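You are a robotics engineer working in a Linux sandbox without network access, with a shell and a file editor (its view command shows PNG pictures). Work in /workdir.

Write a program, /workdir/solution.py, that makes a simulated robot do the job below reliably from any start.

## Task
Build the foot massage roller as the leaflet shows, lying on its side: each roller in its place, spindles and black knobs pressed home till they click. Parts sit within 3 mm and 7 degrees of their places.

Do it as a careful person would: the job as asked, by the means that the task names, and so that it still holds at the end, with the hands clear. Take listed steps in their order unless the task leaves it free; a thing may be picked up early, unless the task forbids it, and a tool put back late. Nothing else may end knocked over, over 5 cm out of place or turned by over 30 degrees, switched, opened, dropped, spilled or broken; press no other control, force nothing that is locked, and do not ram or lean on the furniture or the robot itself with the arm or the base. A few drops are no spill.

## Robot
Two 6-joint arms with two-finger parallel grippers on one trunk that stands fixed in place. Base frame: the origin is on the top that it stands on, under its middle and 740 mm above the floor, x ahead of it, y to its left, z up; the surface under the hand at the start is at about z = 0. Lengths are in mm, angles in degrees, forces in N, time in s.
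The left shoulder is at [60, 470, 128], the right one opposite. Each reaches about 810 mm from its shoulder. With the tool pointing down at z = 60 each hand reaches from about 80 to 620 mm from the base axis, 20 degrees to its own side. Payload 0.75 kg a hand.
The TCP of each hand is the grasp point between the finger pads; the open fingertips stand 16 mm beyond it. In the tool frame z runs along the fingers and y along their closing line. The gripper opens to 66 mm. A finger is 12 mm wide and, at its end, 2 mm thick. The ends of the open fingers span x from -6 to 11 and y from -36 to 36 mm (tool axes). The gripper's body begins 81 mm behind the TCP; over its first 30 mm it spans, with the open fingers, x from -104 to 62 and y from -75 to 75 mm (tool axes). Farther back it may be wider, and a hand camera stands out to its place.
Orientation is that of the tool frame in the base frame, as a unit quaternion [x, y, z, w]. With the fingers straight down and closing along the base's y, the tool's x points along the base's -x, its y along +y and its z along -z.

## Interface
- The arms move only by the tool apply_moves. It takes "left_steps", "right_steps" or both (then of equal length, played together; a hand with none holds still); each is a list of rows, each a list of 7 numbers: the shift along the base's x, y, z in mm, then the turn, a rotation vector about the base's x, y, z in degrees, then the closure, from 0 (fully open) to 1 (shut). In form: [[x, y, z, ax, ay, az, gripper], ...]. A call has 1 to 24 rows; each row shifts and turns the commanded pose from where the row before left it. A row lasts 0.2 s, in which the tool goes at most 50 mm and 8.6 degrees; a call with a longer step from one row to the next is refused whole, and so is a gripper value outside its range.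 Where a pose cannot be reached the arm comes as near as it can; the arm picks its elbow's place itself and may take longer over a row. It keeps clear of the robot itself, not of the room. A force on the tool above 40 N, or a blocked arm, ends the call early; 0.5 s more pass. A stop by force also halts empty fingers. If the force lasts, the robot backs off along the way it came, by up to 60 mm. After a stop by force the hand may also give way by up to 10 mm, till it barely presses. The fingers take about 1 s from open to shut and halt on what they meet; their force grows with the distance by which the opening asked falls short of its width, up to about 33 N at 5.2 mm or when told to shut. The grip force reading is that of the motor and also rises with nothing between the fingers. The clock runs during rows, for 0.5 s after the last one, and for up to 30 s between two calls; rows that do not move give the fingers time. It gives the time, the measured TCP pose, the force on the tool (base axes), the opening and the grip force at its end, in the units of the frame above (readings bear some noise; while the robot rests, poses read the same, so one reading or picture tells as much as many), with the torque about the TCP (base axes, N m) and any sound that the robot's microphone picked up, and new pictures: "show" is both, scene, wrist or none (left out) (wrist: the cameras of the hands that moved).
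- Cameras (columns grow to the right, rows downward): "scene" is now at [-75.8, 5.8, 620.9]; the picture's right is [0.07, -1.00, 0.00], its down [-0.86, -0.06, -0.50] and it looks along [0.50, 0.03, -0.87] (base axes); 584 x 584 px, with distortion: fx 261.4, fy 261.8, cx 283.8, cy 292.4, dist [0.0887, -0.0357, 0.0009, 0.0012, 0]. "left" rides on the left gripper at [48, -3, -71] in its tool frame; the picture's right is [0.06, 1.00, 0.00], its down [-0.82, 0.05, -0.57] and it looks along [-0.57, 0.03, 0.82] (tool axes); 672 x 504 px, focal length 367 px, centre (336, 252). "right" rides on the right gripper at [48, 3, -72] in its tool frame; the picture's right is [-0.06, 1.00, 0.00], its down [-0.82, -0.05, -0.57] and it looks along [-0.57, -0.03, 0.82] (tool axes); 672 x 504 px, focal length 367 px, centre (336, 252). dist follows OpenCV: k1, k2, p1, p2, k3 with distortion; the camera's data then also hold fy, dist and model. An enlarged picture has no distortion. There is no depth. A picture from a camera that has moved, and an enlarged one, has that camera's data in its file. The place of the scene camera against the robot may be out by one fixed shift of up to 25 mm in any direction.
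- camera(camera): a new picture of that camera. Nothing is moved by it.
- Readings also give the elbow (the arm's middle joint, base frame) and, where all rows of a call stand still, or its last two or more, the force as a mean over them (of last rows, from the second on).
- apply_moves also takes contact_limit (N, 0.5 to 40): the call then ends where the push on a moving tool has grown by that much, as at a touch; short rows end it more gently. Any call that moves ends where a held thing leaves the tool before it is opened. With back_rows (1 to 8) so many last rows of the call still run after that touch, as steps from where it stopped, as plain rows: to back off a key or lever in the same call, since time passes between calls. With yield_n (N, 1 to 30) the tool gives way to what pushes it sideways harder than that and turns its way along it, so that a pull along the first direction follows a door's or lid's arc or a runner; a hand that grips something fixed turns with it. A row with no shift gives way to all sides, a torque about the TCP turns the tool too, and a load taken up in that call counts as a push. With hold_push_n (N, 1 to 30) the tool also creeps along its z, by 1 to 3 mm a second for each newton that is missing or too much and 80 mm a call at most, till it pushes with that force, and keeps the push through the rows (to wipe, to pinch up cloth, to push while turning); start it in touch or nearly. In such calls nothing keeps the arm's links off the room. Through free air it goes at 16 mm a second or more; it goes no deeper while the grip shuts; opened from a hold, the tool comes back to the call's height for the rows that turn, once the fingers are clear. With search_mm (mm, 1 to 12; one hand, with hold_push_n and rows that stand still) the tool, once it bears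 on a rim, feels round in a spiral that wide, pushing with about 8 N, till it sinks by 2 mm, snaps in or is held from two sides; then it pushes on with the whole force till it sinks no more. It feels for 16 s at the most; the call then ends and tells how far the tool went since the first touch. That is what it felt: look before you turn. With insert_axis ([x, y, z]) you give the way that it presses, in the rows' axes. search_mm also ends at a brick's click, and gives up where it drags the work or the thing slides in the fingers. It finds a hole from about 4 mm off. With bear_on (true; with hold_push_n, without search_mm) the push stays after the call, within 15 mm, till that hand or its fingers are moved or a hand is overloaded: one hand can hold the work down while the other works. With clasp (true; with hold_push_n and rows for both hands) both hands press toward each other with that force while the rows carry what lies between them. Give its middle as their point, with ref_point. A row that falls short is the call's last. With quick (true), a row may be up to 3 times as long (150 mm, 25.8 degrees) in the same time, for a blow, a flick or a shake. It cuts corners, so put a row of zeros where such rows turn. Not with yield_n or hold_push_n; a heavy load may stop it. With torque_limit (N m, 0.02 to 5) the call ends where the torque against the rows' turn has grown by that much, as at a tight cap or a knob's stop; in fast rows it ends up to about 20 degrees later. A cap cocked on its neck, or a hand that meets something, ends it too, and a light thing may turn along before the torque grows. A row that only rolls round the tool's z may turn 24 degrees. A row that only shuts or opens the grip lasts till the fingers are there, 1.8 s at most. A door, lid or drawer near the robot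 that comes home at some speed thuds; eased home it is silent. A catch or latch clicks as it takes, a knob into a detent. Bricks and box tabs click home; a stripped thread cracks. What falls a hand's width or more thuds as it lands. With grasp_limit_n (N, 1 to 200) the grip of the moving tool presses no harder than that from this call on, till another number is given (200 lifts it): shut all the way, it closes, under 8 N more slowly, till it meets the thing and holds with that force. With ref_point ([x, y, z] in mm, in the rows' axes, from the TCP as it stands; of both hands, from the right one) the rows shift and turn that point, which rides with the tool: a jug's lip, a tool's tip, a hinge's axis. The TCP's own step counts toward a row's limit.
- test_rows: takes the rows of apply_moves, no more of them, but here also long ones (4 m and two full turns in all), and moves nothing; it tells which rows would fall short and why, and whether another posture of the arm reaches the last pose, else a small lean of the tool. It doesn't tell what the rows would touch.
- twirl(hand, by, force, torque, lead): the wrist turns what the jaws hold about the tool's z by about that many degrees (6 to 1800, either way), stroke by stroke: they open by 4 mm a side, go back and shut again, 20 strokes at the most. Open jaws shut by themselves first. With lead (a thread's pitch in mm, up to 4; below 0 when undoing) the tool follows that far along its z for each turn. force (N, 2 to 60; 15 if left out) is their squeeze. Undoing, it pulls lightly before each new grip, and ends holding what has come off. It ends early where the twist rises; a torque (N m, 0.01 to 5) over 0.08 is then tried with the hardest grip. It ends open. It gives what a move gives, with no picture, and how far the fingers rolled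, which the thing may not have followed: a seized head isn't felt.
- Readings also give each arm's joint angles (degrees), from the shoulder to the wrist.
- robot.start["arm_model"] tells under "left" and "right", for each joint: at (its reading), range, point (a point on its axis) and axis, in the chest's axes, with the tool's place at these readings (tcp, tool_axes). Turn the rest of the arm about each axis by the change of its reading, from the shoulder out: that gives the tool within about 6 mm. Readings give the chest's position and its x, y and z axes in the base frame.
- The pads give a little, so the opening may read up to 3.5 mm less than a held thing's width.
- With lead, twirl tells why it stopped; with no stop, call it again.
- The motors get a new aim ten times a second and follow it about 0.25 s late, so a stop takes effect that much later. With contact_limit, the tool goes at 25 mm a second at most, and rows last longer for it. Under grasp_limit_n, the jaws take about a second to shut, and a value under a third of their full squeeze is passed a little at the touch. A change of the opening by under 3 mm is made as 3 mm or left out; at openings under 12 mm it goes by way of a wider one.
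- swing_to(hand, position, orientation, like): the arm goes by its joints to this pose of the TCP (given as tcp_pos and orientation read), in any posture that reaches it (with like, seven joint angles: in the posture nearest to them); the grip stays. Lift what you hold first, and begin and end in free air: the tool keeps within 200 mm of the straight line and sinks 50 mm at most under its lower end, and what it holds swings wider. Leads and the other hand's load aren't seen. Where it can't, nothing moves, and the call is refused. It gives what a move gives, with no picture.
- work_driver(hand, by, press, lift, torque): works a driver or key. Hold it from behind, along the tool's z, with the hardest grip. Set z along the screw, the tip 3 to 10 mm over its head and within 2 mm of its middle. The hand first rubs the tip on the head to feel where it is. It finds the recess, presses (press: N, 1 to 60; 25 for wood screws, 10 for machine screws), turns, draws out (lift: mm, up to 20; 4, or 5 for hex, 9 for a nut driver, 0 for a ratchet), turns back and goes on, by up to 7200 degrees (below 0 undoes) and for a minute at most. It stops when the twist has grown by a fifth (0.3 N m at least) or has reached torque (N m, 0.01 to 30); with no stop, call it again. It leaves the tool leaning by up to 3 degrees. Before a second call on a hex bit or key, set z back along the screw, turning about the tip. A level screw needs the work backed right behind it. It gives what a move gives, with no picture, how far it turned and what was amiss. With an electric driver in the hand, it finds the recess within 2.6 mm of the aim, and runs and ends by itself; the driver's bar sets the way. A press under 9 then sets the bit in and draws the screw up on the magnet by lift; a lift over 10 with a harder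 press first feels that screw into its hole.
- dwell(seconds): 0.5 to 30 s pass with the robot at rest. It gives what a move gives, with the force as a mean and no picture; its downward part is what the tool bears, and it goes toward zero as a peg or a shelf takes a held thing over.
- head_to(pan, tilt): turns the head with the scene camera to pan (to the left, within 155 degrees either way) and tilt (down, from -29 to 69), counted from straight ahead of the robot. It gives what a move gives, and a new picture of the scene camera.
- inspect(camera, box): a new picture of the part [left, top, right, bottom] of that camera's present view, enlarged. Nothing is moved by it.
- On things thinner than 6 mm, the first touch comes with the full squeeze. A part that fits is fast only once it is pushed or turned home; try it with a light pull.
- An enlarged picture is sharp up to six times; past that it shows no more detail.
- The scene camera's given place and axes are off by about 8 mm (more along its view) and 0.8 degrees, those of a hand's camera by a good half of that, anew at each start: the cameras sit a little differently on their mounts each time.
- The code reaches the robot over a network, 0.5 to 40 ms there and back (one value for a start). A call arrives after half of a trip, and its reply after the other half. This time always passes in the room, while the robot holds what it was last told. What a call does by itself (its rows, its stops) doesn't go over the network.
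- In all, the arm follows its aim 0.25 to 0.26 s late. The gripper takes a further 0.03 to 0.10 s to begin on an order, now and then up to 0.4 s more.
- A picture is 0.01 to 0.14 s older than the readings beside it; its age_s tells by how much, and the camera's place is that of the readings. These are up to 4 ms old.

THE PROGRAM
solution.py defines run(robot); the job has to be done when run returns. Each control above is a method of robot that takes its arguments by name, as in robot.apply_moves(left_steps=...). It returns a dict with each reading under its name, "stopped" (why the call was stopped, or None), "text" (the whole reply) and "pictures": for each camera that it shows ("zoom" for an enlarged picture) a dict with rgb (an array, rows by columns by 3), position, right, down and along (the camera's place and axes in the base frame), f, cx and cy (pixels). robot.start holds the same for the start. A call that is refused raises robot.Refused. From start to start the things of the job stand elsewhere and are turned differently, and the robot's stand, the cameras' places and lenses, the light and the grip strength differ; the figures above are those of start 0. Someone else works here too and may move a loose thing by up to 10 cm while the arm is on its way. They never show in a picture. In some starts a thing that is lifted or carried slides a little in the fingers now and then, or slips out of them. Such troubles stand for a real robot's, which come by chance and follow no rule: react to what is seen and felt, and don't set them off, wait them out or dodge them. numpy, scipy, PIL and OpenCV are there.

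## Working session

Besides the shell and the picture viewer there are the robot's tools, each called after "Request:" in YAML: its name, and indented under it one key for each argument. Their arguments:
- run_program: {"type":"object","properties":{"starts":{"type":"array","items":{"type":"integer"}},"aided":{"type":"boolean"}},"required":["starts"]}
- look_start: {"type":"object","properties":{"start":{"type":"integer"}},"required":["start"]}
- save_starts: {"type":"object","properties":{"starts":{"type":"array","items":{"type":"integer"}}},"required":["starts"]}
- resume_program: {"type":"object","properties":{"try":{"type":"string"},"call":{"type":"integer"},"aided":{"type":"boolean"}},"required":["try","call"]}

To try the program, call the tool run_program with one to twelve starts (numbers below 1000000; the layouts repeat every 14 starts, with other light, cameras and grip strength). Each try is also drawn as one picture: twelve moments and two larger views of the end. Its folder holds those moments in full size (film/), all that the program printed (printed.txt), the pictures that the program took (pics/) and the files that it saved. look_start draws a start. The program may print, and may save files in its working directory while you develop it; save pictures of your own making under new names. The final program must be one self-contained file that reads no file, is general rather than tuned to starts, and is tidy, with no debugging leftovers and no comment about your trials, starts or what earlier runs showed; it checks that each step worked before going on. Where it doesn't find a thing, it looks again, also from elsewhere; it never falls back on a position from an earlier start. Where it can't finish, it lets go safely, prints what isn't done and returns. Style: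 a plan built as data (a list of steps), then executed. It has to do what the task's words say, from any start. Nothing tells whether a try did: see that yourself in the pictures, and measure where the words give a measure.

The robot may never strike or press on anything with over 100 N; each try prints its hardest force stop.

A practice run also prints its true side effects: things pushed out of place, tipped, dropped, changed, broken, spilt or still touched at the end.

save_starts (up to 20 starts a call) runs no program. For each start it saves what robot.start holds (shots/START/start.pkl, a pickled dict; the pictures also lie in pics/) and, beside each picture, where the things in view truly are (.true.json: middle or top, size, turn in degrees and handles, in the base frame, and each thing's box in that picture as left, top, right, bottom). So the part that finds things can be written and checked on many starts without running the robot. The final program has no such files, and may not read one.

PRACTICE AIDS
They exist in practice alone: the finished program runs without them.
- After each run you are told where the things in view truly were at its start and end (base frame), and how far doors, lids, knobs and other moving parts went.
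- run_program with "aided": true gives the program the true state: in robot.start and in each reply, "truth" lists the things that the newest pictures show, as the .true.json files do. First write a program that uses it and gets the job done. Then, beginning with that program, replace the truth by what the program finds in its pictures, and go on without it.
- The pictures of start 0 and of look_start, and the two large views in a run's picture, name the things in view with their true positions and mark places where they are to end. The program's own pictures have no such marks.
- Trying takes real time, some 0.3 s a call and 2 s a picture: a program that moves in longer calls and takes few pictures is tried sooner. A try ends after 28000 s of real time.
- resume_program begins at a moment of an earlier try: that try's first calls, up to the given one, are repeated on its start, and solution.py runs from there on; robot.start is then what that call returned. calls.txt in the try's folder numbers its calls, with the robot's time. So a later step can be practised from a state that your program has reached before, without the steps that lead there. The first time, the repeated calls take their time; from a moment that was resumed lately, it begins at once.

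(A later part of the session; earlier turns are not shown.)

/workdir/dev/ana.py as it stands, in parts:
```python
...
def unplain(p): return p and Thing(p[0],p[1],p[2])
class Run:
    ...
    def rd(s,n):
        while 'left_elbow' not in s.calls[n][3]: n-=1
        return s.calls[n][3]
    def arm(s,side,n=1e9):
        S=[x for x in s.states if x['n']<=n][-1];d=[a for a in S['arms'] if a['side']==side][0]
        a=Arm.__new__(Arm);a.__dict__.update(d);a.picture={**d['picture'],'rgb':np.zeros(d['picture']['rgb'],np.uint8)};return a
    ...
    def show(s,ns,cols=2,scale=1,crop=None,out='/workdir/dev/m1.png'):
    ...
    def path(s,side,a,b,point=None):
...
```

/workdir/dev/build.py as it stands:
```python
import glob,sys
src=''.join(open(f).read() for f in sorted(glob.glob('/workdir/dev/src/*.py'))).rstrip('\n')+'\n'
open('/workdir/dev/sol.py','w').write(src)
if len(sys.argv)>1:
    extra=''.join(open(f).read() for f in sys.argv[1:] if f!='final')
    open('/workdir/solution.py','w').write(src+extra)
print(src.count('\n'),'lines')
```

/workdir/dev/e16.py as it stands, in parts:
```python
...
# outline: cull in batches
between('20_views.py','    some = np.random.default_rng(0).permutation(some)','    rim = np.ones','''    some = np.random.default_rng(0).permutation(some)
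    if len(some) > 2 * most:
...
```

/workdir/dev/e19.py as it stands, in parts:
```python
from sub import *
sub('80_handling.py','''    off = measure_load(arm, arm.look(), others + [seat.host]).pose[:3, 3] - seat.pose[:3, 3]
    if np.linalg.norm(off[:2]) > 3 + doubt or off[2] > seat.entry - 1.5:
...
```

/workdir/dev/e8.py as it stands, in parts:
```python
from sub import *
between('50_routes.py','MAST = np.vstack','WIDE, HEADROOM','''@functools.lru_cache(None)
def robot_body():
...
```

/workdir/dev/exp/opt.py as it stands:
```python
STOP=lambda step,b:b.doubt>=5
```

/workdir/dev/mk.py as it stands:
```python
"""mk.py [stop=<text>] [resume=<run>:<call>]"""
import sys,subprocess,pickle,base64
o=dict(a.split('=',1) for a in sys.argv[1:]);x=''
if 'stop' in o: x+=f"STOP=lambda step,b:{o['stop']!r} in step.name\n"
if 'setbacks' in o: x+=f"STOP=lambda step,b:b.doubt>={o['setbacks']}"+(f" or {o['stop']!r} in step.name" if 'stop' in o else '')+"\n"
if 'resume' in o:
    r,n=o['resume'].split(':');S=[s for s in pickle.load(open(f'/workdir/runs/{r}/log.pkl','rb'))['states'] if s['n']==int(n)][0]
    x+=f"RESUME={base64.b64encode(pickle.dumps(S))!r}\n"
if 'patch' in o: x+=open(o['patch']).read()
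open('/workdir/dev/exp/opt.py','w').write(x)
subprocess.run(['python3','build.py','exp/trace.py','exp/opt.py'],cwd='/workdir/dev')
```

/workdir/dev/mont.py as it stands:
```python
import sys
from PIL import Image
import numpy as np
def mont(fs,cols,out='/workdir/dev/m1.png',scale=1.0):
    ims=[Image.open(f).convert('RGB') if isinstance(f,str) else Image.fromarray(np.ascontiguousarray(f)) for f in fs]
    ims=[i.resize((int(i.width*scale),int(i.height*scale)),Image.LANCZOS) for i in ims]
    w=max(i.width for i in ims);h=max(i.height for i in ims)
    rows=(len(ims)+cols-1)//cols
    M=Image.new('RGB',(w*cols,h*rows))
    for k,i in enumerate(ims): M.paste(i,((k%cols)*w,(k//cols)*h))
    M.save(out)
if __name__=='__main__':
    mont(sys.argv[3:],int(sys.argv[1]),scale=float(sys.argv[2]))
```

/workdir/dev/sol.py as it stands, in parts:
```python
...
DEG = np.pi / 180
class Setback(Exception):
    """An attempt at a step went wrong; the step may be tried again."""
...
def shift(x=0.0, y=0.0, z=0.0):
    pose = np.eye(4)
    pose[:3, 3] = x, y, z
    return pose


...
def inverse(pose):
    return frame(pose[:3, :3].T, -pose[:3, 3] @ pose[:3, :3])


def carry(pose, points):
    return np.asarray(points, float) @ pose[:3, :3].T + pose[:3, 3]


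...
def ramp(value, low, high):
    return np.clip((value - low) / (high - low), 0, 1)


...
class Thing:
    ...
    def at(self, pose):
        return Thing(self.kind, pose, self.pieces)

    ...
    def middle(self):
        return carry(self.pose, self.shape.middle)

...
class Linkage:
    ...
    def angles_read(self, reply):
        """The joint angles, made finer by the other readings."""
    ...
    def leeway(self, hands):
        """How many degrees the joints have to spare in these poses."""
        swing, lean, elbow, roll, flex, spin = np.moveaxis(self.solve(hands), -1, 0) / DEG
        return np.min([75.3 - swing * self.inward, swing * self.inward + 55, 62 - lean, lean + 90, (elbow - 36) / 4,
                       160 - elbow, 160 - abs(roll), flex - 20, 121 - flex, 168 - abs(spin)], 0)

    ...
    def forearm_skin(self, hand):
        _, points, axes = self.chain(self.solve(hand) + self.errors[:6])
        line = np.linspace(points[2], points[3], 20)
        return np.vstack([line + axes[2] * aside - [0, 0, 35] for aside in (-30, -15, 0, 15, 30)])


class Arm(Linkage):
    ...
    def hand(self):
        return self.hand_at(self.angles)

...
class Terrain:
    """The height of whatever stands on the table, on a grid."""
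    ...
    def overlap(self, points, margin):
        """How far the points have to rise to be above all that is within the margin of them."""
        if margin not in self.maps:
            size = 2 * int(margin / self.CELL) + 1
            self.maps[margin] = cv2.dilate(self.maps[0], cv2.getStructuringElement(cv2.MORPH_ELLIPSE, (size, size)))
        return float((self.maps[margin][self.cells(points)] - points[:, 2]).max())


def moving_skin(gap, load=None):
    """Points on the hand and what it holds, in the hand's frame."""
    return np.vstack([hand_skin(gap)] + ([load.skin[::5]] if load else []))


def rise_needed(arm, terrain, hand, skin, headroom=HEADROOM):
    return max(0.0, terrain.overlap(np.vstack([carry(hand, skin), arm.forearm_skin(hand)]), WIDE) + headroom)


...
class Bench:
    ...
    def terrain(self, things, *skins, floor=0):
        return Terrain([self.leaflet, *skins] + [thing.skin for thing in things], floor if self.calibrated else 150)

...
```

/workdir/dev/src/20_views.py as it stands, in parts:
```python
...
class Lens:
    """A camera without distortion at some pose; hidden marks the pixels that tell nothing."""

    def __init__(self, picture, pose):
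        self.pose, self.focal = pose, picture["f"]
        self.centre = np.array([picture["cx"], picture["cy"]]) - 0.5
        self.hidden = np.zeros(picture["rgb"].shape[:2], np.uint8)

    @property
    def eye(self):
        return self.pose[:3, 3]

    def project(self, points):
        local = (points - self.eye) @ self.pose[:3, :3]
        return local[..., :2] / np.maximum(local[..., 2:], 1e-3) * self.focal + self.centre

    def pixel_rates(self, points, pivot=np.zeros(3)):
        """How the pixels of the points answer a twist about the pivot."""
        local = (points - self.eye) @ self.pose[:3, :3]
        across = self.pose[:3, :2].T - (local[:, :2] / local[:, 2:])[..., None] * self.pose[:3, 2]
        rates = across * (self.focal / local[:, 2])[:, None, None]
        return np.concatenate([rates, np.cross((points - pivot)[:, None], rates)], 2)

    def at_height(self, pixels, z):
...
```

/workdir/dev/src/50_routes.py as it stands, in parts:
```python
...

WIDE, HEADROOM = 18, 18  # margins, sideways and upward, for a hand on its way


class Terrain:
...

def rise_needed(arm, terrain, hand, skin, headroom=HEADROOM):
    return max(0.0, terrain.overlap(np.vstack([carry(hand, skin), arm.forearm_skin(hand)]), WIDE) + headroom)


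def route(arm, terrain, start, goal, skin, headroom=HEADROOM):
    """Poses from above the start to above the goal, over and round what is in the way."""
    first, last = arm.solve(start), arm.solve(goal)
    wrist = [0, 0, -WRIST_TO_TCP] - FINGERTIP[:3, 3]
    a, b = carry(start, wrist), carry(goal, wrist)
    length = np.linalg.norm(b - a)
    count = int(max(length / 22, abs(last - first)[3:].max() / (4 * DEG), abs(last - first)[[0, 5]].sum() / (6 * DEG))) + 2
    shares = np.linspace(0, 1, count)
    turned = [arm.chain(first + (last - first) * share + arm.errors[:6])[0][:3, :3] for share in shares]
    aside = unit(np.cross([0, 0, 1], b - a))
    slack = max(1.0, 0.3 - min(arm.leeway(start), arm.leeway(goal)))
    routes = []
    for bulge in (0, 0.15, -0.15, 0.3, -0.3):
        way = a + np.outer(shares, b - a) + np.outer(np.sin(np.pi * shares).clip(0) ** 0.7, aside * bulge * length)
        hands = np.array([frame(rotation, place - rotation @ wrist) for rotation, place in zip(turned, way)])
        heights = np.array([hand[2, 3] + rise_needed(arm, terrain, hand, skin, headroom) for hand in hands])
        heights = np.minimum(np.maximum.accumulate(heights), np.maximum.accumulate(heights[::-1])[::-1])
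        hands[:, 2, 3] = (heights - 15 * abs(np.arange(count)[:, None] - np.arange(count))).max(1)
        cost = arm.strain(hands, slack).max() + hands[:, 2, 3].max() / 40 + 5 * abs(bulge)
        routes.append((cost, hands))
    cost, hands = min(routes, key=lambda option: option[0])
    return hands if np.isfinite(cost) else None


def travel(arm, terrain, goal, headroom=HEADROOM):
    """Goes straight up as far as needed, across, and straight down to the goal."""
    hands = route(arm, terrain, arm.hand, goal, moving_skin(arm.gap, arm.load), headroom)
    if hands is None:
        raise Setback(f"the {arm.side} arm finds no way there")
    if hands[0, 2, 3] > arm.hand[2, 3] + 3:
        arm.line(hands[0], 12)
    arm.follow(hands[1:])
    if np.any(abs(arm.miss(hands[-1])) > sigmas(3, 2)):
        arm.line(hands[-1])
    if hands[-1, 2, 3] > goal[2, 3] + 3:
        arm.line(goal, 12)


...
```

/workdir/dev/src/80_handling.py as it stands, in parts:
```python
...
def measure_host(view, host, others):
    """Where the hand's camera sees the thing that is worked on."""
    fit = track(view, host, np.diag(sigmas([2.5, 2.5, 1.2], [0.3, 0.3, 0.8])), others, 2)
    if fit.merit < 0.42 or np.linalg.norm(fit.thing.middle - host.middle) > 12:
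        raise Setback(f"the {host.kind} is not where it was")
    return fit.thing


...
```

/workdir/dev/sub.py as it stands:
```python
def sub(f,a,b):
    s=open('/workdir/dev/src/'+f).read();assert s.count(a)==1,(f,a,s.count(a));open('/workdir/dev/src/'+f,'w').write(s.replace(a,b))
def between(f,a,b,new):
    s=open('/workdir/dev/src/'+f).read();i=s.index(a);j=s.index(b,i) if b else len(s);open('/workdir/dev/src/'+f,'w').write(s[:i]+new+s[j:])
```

```bash
cd /workdir/runs; for s in 43 44 51 53 54; do echo "== $s"; grep -v "settled\|dip \|wiggle" 040_start$s/trace.txt | cut -c1-170 | grep -B4 -A5 SETBACK; done
```

```text
== 43
 291   492   survey 19 missing {} lying [] cheek [233.7  -4.3  -0. ] pieces 3
 291   492 STEP spindle 1 (cpu 78 mem 221)
 291   492   move spindle [310.2 214.3  78.1] left tilt0 J[-45.9   3.5 107.4  -0.2  67.9  34.9] -> dark cheek [241.9  70.3   5.6]
 295   499     spot spindle e0.60 c0.48 s1.00 d[-1.  -0.4 -0.1][-0.5  0.2 -0. ]
 295   499   SETBACK the spindle is no longer where it was
 299   504   survey 19 missing {} lying [] cheek [233.7  -4.3  -0. ] pieces 3
 299   504 STEP spindle 1 (cpu 80 mem 227)
 299   504   move spindle [310.2 214.3  78.1] left tilt10 J[-41.6  -0.8 113.3  -8.7  59.9  52.8] -> dark cheek [241.9  70.3   5.6]
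 303   510     spot spindle e0.78 c0.73 s1.00 d[-0.6 -0.5 -0.2][-0.6  0.2 -0. ]
 305   513     spot spindle e0.93 c0.78 s1.00 d[ 0.2 -0.9 -0.2][-0.4 -0.1 -0. ]
--
 486   767   survey 14 missing {} lying [] cheek [233.   -0.1   0. ] pieces 8
 486   767 STEP the ribbed roller of layer 2 on spindle 1 (cpu 97 mem 232)
 486   767   move ribbed roller [204.1 135.2  18. ] left tilt10 J[-62.6   9.2 120.2 -11.   43.3  55.2] -> dark cheek [238.8  74.6  52.2]
 489   774     spot ribbed roller e0.33 c0.70 s1.00 d[-1.5 16.6 -1.2][-0.1 -0.  -0. ]
 489   774   SETBACK the ribbed roller is no longer where it was
 493   779     measure_piece studded roller e0.78 c0.74 s1.00 d[-0.1  0.5 -0.1][-0.  -0.2 -0. ]
 493   779   survey 14 missing {} lying [] cheek [233.   -0.1   0. ] pieces 8
 493   779 STEP the ribbed roller of layer 2 on spindle 1 (cpu 99 mem 232)
 493   779   move ribbed roller [200.5 235.5  18. ] left tilt10 J[-65.8  -2.6 135.9  13.1  45.2 -91.3] -> dark cheek [238.7  74.5  52.2]
 498   788     spot ribbed roller e0.72 c0.94 s1.00 d[-0.9 -0.9  0.4][-0.   0.1  0. ]
== 44
 562   847 STEP the ball roller of layer 2 on spindle 4 (cpu 100 mem 238)
 562   847   move ball roller [ 238.  -223.3   18. ] right tilt0 J[ 54.9   4.4 126.4  -1.8  49.1  -0.8] -> dark cheek [212.6 -61.5  51.4]
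 565   853     spot ball roller e0.95 c0.78 s1.00 d[ 0.4  0.1 -0.8][-0.  0.  0.]
 567   856     spot ball roller e0.00 c0.00 s1.00 d[ 0.  -0.3 -0. ][ 0.  0. -0.]
 567   856   SETBACK the ball roller is no longer where it was
 572   861     measure_piece spool roller e0.82 c0.84 s1.00 d[ 0.3  0.1 -0. ][ 0.1 -0.   0. ]
 572   861   survey 11 missing {} lying [] cheek [199.7  12.6  -0.4] pieces 11
 572   861 STEP the ball roller of layer 2 on spindle 4 (cpu 102 mem 238)
 572   861   move ball roller [ 285.1 -167.6   18. ] right tilt10 J[ 49.3  13.2 114.3  10.3  49.1 -74.2] -> dark cheek [212.5 -61.5  51.4]
 576   868     spot ball roller e0.88 c0.79 s1.00 d[-0.6  0.5 -0.9][-0. -0.  0.]
== 51
 726  1072     spot studded roller e0.94 c0.94 s1.00 d[ 0.5 -0.1  0.2][-0.1  0.2  0. ]
 730  1077    took gap 30.4
 734  1084     measure_load studded roller e0.97 c0.85 s1.00 d[-0.6 -1.8  0.7][-0.  -0.8 -0. ]
 734  1084     measure_host dark cheek e0.99 c0.97 s0.11 d[ 0.9  0.2 -0.3][0.  0.  0.1]
 734  1084   SETBACK the dark cheek is not where it was
 739  1091   survey 7 missing {} lying [] cheek [226.    8.8  -0.2] pieces 14
 742  1097     measure_load studded roller e0.97 c0.86 s1.00 d[-0.5 -1.4 -3.5][ 2.9 -0.2 -0. ]
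 742  1097     measure_host dark cheek e0.97 c0.98 s0.12 d[ 0.8 -0.3 -0.2][0.  0.  0.1]
 742  1097   SETBACK the dark cheek is not where it was
 747  1104   survey 7 missing {} lying [] cheek [226.    8.8  -0.2] pieces 14
 750  1113     measure_load studded roller e0.96 c0.88 s1.00 d[-0.  -0.  -0.1][ 0.2  0.2 -0. ]
 752  1115    lowered miss[-0.   0.2 -0.2 -0.1 -0.3  0. ] F4.2 J[  8.   11.4 129.8 -47.2  62.  135.3]
 761  1128     measure_piece studded roller e0.19 c-0.00 s1.00 d[-0.4  0.3 -0.1][-0. -0.  0.]
 761  1128   survey 8 missing {} lying [] cheek [226.    8.7  -0.2] pieces 14
== 53
 372   624     measure_piece spindle e0.90 c0.86 s1.00 d[ 0.2  0.1 -0. ][ 0.1  0.1 -0. ]
 372   624   survey 18 missing {} lying [] cheek [172.6 -76.   -0.4] pieces 4
 372   624 STEP pressing home spindle 1 (cpu 105 mem 231)
 376   632     measure_host dark cheek e0.90 c0.81 s0.11 d[0.2 0.3 0.1][0.1 0.  0.2]
 376   632   SETBACK the dark cheek is not where it was
 381   638     measure_piece spindle e0.90 c0.86 s1.00 d[ 0.1  0.1 -0. ][ 0.1  0.1 -0. ]
 381   638   survey 18 missing {} lying [] cheek [172.6 -76.   -0.4] pieces 4
 381   638 STEP pressing home spindle 1 (cpu 107 mem 231)
 385   646     measure_host dark cheek e0.89 c0.78 s0.12 d[0.3 0.2 0.1][0.2 0.1 0.2]
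 385   646   SETBACK the dark cheek is not where it was
 390   652     measure_piece spindle e0.89 c0.84 s1.00 d[ 0.2  0.1 -0. ][ 0.1  0.2 -0. ]
 390   652   survey 18 missing {} lying [] cheek [172.6 -76.   -0.4] pieces 4
 390   652 STEP pressing home spindle 1 (cpu 108 mem 231)
 394   659     measure_host dark cheek e0.75 c0.71 s0.17 d[-0.1  0.3  0. ][-0. -0.  0.]
 394   659     measure_piece spindle e0.84 c0.89 s1.00 d[ 0.3  0.2 -0. ][-0.2  0.5 -0. ]
== 54
  75   183     spot pale cheek e0.94 c0.91 s0.67 d[-0.5  1.   0.5][0.2 0.1 0.1]
  78   187     spot pale cheek e0.93 c0.93 s0.67 d[0.2 0.5 0.2][ 0.1  0.  -0. ]
  82   192    took gap 42.3
  84   196    ! None stopped in row 6 (right hand): the held thing left the tool; the commanded pose is now the measured one
  84   196   SETBACK the pale cheek slipped out of the fingers
  88   202   survey 22 missing {} lying [] cheek [240.4 -43.    0. ] pieces 0
  88   202 STEP laying out the parts (cpu 51 mem 224)
  88   202   move pale cheek [118.8 -32.1   7. ] right tilt30 J[ 74.4  15.3 118.2  40.9  26.8 -68. ] -> None [ 222.7 -354.8    0. ]
  92   235     spot pale cheek e0.95 c0.89 s0.66 d[-0.2  1.   0.3][0.2 0.1 0.1]
  94   238     spot pale cheek e0.93 c0.93 s0.66 d[-0.2  0.4  0.6][ 0.1  0.1 -0. ]
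```

```bash
cd /workdir/dev; python3 build.py >/dev/null; cat t26.py | head -30; cat dbg.py | head -30; grep -v "settled\|dip \|wiggle" ../runs/040_start53/trace.txt | cut -c1-170 | grep "survey\|move\|SETB" | head -24
```

```text
from t15 import *
import t15
n=int(sys.argv[1]);B=t15.B=FB(n)
_m=FB.move
def mv(s,leg):
    _m(s,leg);print(leg.thing.kind,s.out[-1:] ,f"{time.time()-t0:.0f}",flush=True)
FB.move=mv;t0=time.time()
carry_out(B,KeyError)
import sys; sys.path.insert(0,'/workdir/dev')
import pickle,glob,time
from sol import *
from mont import mont
np.set_printoptions(precision=2,suppress=True,linewidth=200)
COLS=dict(mat=(40,60,110),green=(0,220,0),red=(255,0,0),dark=(150,70,160),pale=(255,230,60),black=(0,255,255),white=(255,255,255))
def classes(v):
    im=sum(v.masks[k][...,None]*np.array(c) for k,c in COLS.items())
    return np.clip(im*np.where(v.hidden[...,None],0.5,1),0,255).astype(np.uint8)
def draw(v,things,scale=1,others=(),gamma=0.8):
    im=(255*np.clip(v.image/255,0,1)**gamma).astype(np.uint8)
    im[v.hidden>0]=im[v.hidden>0]*0.7+np.array([40,0,40])
    im=cv2.resize(im,None,fx=scale,fy=scale,interpolation=cv2.INTER_CUBIC)
    for t in things:
        o=outline_of(t,v,[x for x in list(things)+list(others) if x is not t])
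        for u,r in zip(v.project(o.points),o.rim):
            x,y=np.round((u+.5)*scale-.5).astype(int)
            if 0<=x<im.shape[1] and 0<=y<im.shape[0]: im[y,x]=(0,255,0) if r else (0,255,255)
    return im

def spy(mod):
    f=mod.fit_edges;mod.LOG=[]
    def g(*a):
        r=f(*a);mod.LOG.append(r);return r
    mod.fit_edges=g
def best_of(mod,T):
    return ' '.join(f"{t.kind[:4]}:{r.edges:.2f}/{r.colour:.2f}" for t in T for r in mod.LOG if r.thing is t)
import json
def truth(layout):
    T={}
   6     8   survey 22 missing {} lying [] cheek [170.6 -12.    0. ] pieces 0
  79   169   survey 22 missing {} lying [] cheek [194.7 -22.6  -0. ] pieces 0
  79   169   move spool roller [ 22.2 -95.9  27. ] right tilt48 J[  71.7   18.5  118.7   56.7   64.  -130.3] -> None [280.9  18.5   0. ]
 104   237   survey 22 missing {} lying [] cheek [173.8 -70.5  -0.3] pieces 0
 104   237   move pale cheek [ 98.8 -26.3   6.9] left tilt48 J[-74.2  19.5 122.8 -95.2  29.4 124. ] -> None [374.4 332.8   0. ]
 146   310   survey 22 missing {} lying [] cheek [173.8 -70.5  -0.3] pieces 0
 148   310   survey 22 missing {} lying [] cheek [173.8 -70.5  -0.3] pieces 0
 148   310   move spindle [342.   80.5  78. ] right tilt30 J[ 58.7  39.5  65.4  18.1  50.1 -35.8] -> dark cheek [ 156.7 -143.5    5.1]
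 186   373   survey 22 missing {} lying [] cheek [173.6 -71.   -0.3] pieces 0
 186   373   move spindle [ 152.9 -139.5   77. ] right tilt10 J[ 72.    1.3 109.7   6.2  70.  -76.7] -> dark cheek [ 156.5 -144.1    5.1]
 221   418   survey 21 missing {} lying [] cheek [172.9 -73.9  -0.3] pieces 1
 236   440   survey 21 missing {} lying [] cheek [172.9 -74.1  -0.4] pieces 1
 236   440   move spindle [305.5 205.7  78. ] left tilt30 J[-32.    3.7 123.6 -35.7  52.5  95.9] -> dark cheek [172.  -99.5   5.1]
 270   488   survey 20 missing {} lying [] cheek [174.2 -74.9  -0.4] pieces 2
 291   516   survey 20 missing {} lying [] cheek [174.2 -74.8  -0.4] pieces 2
 291   516   move spindle [317.  163.9  77.9] left tilt20 J[-42.8   5.6 112.2 -17.2  53.7  61.5] -> dark cheek [184.7 -51.6   5.1]
 326   562   survey 19 missing {} lying [] cheek [172.5 -76.1  -0.4] pieces 3
 342   585   survey 19 missing {} lying [] cheek [172.5 -76.1  -0.4] pieces 3
 342   585   move spindle [329.  121.7  77.9] left tilt10 J[-49.4  14.6  92.3  -5.9  70.   56.7] -> dark cheek [188.4  -2.8   5.1]
 372   624   survey 18 missing {} lying [] cheek [172.6 -76.   -0.4] pieces 4
 376   632   SETBACK the dark cheek is not where it was
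 381   638   survey 18 missing {} lying [] cheek [172.6 -76.   -0.4] pieces 4
 385   646   SETBACK the dark cheek is not where it was
 390   652   survey 18 missing {} lying [] cheek [172.6 -76.   -0.4] pieces 4
```

```bash
cd /workdir/dev; cat > t37.py <<'EOF'
from ana import *
R=Run('040_start53');R.path('right',80,102,np.zeros(3))
EOF
python3 t37.py | cut -c1-150 | awk '{print}' | sed 's/dq \[[^]]*\]//' | sed 's/cmd.*//' ; sed -n 4,20p ../runs/040_start53/trace.txt | cut -c1-150; cat ../runs/040_start53/printed.txt | head
```

```text
80 apply [ 303.  -448.4  249.1] dq 0 F [0.7, 1.8, 0.8] 
81 apply [ 127.7 -182.4  111.2]  F [-4.6, -6.1, -0.9] 
82 apply [  68.  -110.4   67.3]  F [-2.8, -6.6, 0.2] 
83 apply [  69.9 -108.8   72.3]  F [0.1, -1.0, -6.6] 
84 camer [  69.9 -108.8   72.3]  F [0.1, -1.0, -6.6] 
85 apply [  40.3 -103.2   46.5]  F [2.6, 1.1, 4.0] 
86 camer [  40.3 -103.2   46.5]  F [2.6, 1.1, 4.0] 
87 apply [ 22.3 -96.4  28.4]  F [0.8, 1.2, 4.4] 
88 apply [ 19.1 -96.5  25.4]  F [-0.1, -0.9, 4.2] 
89 apply [ 19.1 -96.1  25.2]  F [0.8, 0.4, 2.8] 
90 apply [ 18.6 -97.   41.3]  F [-0.3, -0.8, -6.6] 
91 apply [279.2  21.6  43.1]  F [-9.5, -9.9, 0.4] 
92 apply [278.4  21.6  48.5]  F [7.2, 9.4, -5.3] 
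93 camer [278.4  21.6  48.5]  F [7.2, 9.4, -5.3] 
94 apply [278.2  16.8  28.1]  F [0.7, 1.6, 3.3] 
95 apply [279.   19.5  23.4]  F [-2.7, -2.5, 2.0] 
96 apply [279.   19.5  23.3]  F [-1.2, -0.5, 2.0] 
97 apply [278.8  19.9  23.6]  F [-4.2, -3.1, 2.1] 
98 apply [278.6  19.4  43. ]  F [-1.3, -0.2, -5.1] 
99 apply [280.1  21.1  74.9]  F [-1.2, -0.7, -5.9] 
100 apply [ 301.9 -389.2  227.3]  F [-0.3, -0.4, -5.0] 
101 apply [ 299.6 -449.4  258.7]  F [-0.4, 0.6, -6.0] 
102 apply [ 299.8 -449.7  248.3]  F [7.1, 1.1, 5.6] 
  79   169 STEP laying out the parts (cpu 20 mem 225)
  79   169   move spool roller [ 22.2 -95.9  27. ] right tilt48 J[  71.7   18.5  118.7   56.7   64.  -130.3] -> None [280.9  18.5   0. ]
  84   209     spot spool roller e0.91 c0.96 s1.00 d[-0.4 -0.8  0.8][-0.1  0.2  0. ]
  85   212      settled[ 1.8  1.3  0.   0.   0.1 -0.1] F4.0
  86   212     spot spool roller e0.91 c0.98 s1.00 d[ 0.2 -0.1  0.3][0.  0.2 0. ]
  87   214      settled[-1.  -0.3 -1.   0.2  0.2 -0.1] F4.4
  88   215      settled[-0.   0.4  0.1  0.3  0.4 -0.6] F4.2
  89   216    took gap 25.6
  93   222     measure_load spool roller e0.96 c0.98 s0.61 d[0.6 0.2 0.4][ 0.5  0.7 -0. ]
  95   225      settled[-0.5  0.6  0.5 -0.8 -0.3  0.5] F2.0
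  95   225    lowered miss[-0.5  0.6  0.5 -0.8 -0.3  0.5] F2.0 J[  49.1   39.4   80.2   53.8   67.7 -110. ]
 104   237   survey 22 missing {} lying [] cheek [173.8 -70.5  -0.3] pieces 0
 104   237 STEP laying out the parts (cpu 56 mem 226)
 104   237   move pale cheek [ 98.8 -26.3   6.9] left tilt48 J[-74.2  19.5 122.8 -95.2  29.4 124. ] -> None [374.4 332.8   0. ]
 109   263     spot pale cheek e0.91 c0.72 s1.00 d[-0.   0.7 -2.1][-0.  -0.2  0.3]
 111   267      settled[ 0.4  0.  -0.6  0.  -0.   0.2] F-6.1
 112   267     spot pale cheek e0.86 c0.75 s0.90 d[0.6 0.2 0.1][ 0.  -0.1  0.2]
pressing home spindle 1: the dark cheek is not where it was
pressing home spindle 1: the dark cheek is not where it was
The foot massage roller is built.
```

```bash
cd /workdir/dev; cat > t38.py <<'EOF'
from ana import *
R=Run('040_start55');A=R.arm('left');A.angles=A.angles_read(R.rd(788));S=R.states[-1];T=[unplain(t) for t in S['things']]
k=[t for t in T if t.kind=='knob' and abs(t.middle[0]-73)<5][0];O=[t for t in T if t is not k]
ter=Terrain([t.skin for t in O]);load=k.at(inverse(A.hand)@k.pose);skin=moving_skin(22.6,load)
print(A.hand[:3,3],A.angles/DEG,A.leeway(A.hand),rise_needed(A,ter,A.hand,skin),[ter.overlap(carry(A.hand,skin),m) for m in (4,8,12,16,18)],[ter.overlap(A.forearm_skin(A.hand),m) for m in (4,8,12,16,18)])
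print([(z,round(float(A.leeway(shift(z=z)@A.hand)),1)) for z in range(0,300,40)])
EOF
python3 t38.py
```

```text
[71.14 76.7   5.45] [-73.3   22.6  106.57 -31.85  62.8  119.49] 2.0047355288891993 560.03689225991 [1.0658141036401503e-14, 1.0658141036401503e-14, 1.0658141036401503e-14, 1.0658141036401503e-14, 542.03689225991] [-159.97958201366694, -159.97958201366694, -159.97958201366694, -159.97958201366694, -159.97958201366694]
[(0, 2.0), (40, 2.0), (80, 2.0), (120, 2.0), (160, 2.0), (200, 2.0), (240, 2.0), (280, 2.0)]
```

```bash
cd /workdir/dev; grep -v "settled" ../runs/040_start53/trace.txt | cut -c1-150 | awk '$1>=148 && $1<=190'; python3 - <<'EOF'
from ana import *
R=Run('040_start51');R.show([734],out='a.png');R=Run('040_start53');R.show([376],out='b.png')
cv2.imwrite('m1.png',np.hstack([cv2.imread('a.png')[:,:672],cv2.imread('b.png')[:,:672]]))
EOF
```

```text
 148   310   survey 22 missing {} lying [] cheek [173.8 -70.5  -0.3] pieces 0
 148   310 STEP spindle 4 (cpu 83 mem 226)
 148   310   move spindle [342.   80.5  78. ] right tilt30 J[ 58.7  39.5  65.4  18.1  50.1 -35.8] -> dark cheek [ 156.7 -143.5    5.1]
 152   331     spot spindle e0.95 c0.77 s1.00 d[ 0.6  0.4 -0.8][0.1 0.7 0. ]
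 154   334     spot spindle e0.89 c0.64 s1.00 d[0.1 1.1 0.1][-0.1 -0.   0. ]
 165   346    took gap 8.6
 169   352     measure_load spindle e0.92 c0.66 s0.43 d[0.  0.6 0. ][ 0.6  0.5 -0. ]
 169   352       swing [ 0.2 -0.2  0.1][0.2 0.2 0. ] tip [ 154.1 -142.5   34.8]
 169   352     measure_host dark cheek e0.88 c0.79 s1.07 d[-0.6  0.7 -0.8][ 0.  -0.   0.2]
 174   358      dip 8.1 [ 155.5 -144.     8.8] F2.7
 174   358    enter True miss[ 0.8  1.1  6.   1.2 -0.9 -1.6] F2.7
 175   358    lowered miss[-0.2  0.1 -0.5  0.9 -0.8 -0.4] F3.0 J[  57.     2.7  124.3   36.3   55.8 -101.5]
 177   360    bottomed miss[-0.5 -0.9 -0.5 -0.4  0.3  0.3] F-0.4
 185   373     measure_piece spindle e0.93 c0.88 s1.00 d[-3.7  4.5 -0.1][-3.9 -3.1 -0. ]
 185   373   REVIEW changed 0
 186   373     measure_piece spindle e0.93 c0.89 s1.00 d[-3.6  4.6 -0.1][-3.9 -3.  -0. ]
 186   373   survey 22 missing {} lying [] cheek [173.6 -71.   -0.3] pieces 0
 186   373 STEP spindle 4 (cpu 89 mem 226)
 186   373   move spindle [ 152.9 -139.5   77. ] right tilt10 J[ 72.    1.3 109.7   6.2  70.  -76.7] -> dark cheek [ 156.5 -144.1    5.1]
 190   383     spot spindle e0.93 c0.90 s1.00 d[-0.1  0.3  0. ][-0.2  0.1 -0. ]
```

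View /workdir/dev/m1.png

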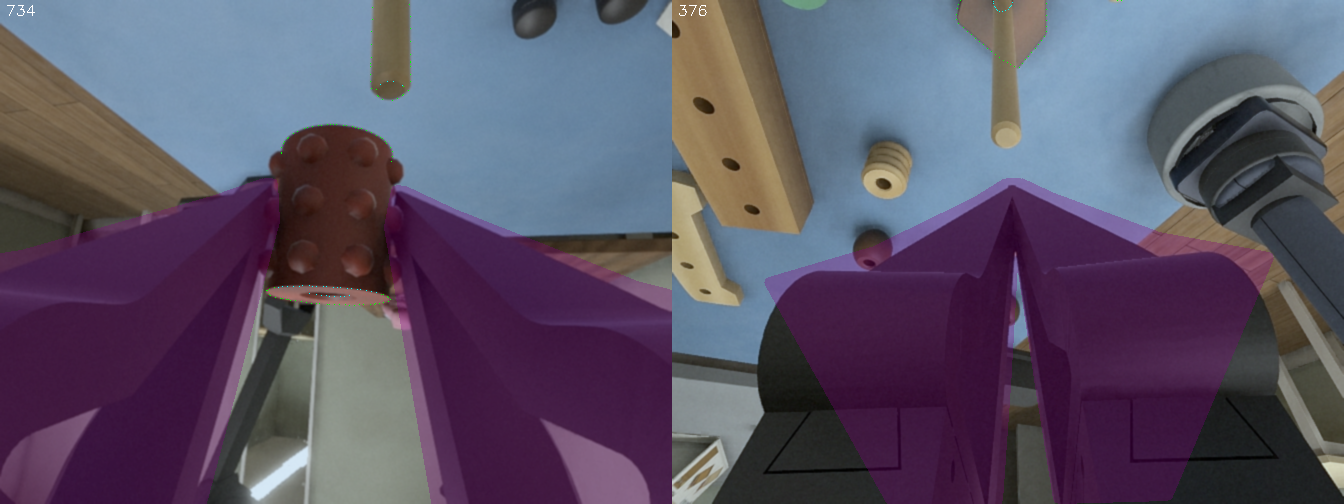

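```bash
cd /workdir/dev; cat > e20.py <<'EOF'
from sub import *
sub('50_routes.py','''WIDE, HEADROOM = 18, 18  # margins, sideways and upward, for a hand on its way
''','''WIDE, HEADROOM = 18, 18  # margins, sideways and upward, for a hand on its way
NARROW = 12, 6  # sideways margins for a hand that has got into a tight place
''')
sub('50_routes.py','''def rise_needed(arm, terrain, hand, skin, headroom=HEADROOM):
    return max(0.0, terrain.overlap(np.vstack([carry(hand, skin), arm.forearm_skin(hand)]), WIDE) + headroom)


def route(arm, terrain, start, goal, skin, headroom=HEADROOM):''','''def rise_needed(arm, terrain, hand, skin, headroom, margin=WIDE):
    return max(0.0, terrain.overlap(np.vstack([carry(hand, skin), arm.forearm_skin(hand)]), margin) + headroom)


def route(arm, terrain, start, goal, skin, headroom=HEADROOM, margin=WIDE):''')
sub('50_routes.py','rise_needed(arm, terrain, hand, skin, headroom) for hand in hands])','rise_needed(arm, terrain, hand, skin, headroom, margin) for hand in hands])')
sub('50_routes.py','''    hands = route(arm, terrain, arm.hand, goal, moving_skin(arm.gap, arm.load), headroom)
    if hands is None:
        raise Setback(f"the {arm.side} arm finds no way there")
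''','''    for margin in (WIDE, *NARROW):
        hands = route(arm, terrain, arm.hand, goal, moving_skin(arm.gap, arm.load), headroom, margin)
        if hands is not None:
            break
    else:
        raise Setback(f"the {arm.side} arm finds no way there")
''')
sub('20_views.py','''    @property
    def merit(self):
        return (self.edges + self.colour) / 2 * ramp(self.share, 0.08, 0.2)
''','''    @property
    def match(self):
        return (self.edges + self.colour) / 2

    @property
    def merit(self):
        return self.match * ramp(self.share, 0.08, 0.2)
''')
sub('80_handling.py','if fit.merit < 0.42 or np.linalg.norm(fit.thing.middle - host.middle) > 12:','if (fit.merit < 0.42 and fit.match < 0.7) or np.linalg.norm(fit.thing.middle - host.middle) > 12:')
EOF
python3 e20.py; python3 mk.py setbacks=5 resume=040_start55:777
```

```text
2087 lines
```

Request:
resume_program:
  try: "040_start55"
  call: 777

```text
start 55: the program ran to its end; ended at 1449 s after 207 calls; force stops 0; side effects: none; picture: runs/041_start55/film.png
truly, at the start (base frame, mm): dark cheek middle [146.0, -2.0, 8.0], turned 88.0 degrees; pale cheek middle [253.0, -5.0, 7.0], turned 107.0 degrees; ball roller middle [127.0, -222.0, 18.0], turned 109.0 degrees; ribbed roller middle [236.0, -148.0, 18.0], turned 56.0 degrees; ball roller middle [252.0, -278.0, 18.0], turned 90.0 degrees; ribbed roller middle [193.0, 182.0, 18.0], turned 120.0 degrees; studded roller middle [306.0, -218.0, 18.0], turned 98.0 degrees; ribbed roller middle [77.0, -55.0, 18.0], turned 94.0 degrees; spool roller middle [358.0, 80.0, 27.0], turned 95.0 degrees; spool roller middle [245.0, 332.0, 27.0], turned 123.0 degrees; studded roller middle [98.0, 272.0, 18.0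], turned 80.0 degrees; ball roller middle [126.0, 153.0, 18.0], turned 125.0 degrees; studded roller middle [236.0, 254.0, 18.0], turned 121.0 degrees; wooden spindle middle [40.0, -256.0, 78.0], turned 90.0 degrees; end knob middle [75.0, 80.0, 10.0], turned 63.0 degrees; wooden spindle middle [40.0, -212.0, 78.0], turned 90.0 degrees
truly, at the end (base frame, mm): dark cheek middle [243.0, 5.0, 8.0], turned 75.0 degrees; pale cheek middle [242.0, 4.0, 131.0], turned 75.0 degrees; ball roller middle [220.0, -67.0, 106.0], turned 8.0 degrees; ribbed roller middle [228.0, -18.0, 34.0], turned -28.0 degrees; ball roller middle [220.0, -66.0, 34.0], turned 125.0 degrees; ribbed roller middle [228.0, -17.0, 106.0], turned 162.0 degrees; studded roller middle [228.0, -17.0, 70.0], turned 103.0 degrees; ribbed roller middle [220.0, -66.0, 70.0], turned 159.0 degrees; spool roller middle [242.0, 31.0, 43.0], turned 52.0 degrees; spool roller middle [240.0, 31.0, 97.0], turned 33.0 degrees; studded roller middle [259.0, 78.0, 106.0], turned 174.0 degrees; ball roller middle [259.0, 78.0, 70.0], turned -175.0 degrees; studded roller middle [258.0, 79.0, 34.0], turned 47.0 degrees; end knob middle [220.0, -67.0, 148.0], turned 83.0 degrees; end knob middle [259.0, 78.0, 148.0], turned 170.0 degrees; end knob middle [228.0, -17.0, 148.0], turned 143.0 degrees
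[]
```

```bash
cd /workdir/dev; python3 mk.py setbacks=5
```

```text
2087 lines
```

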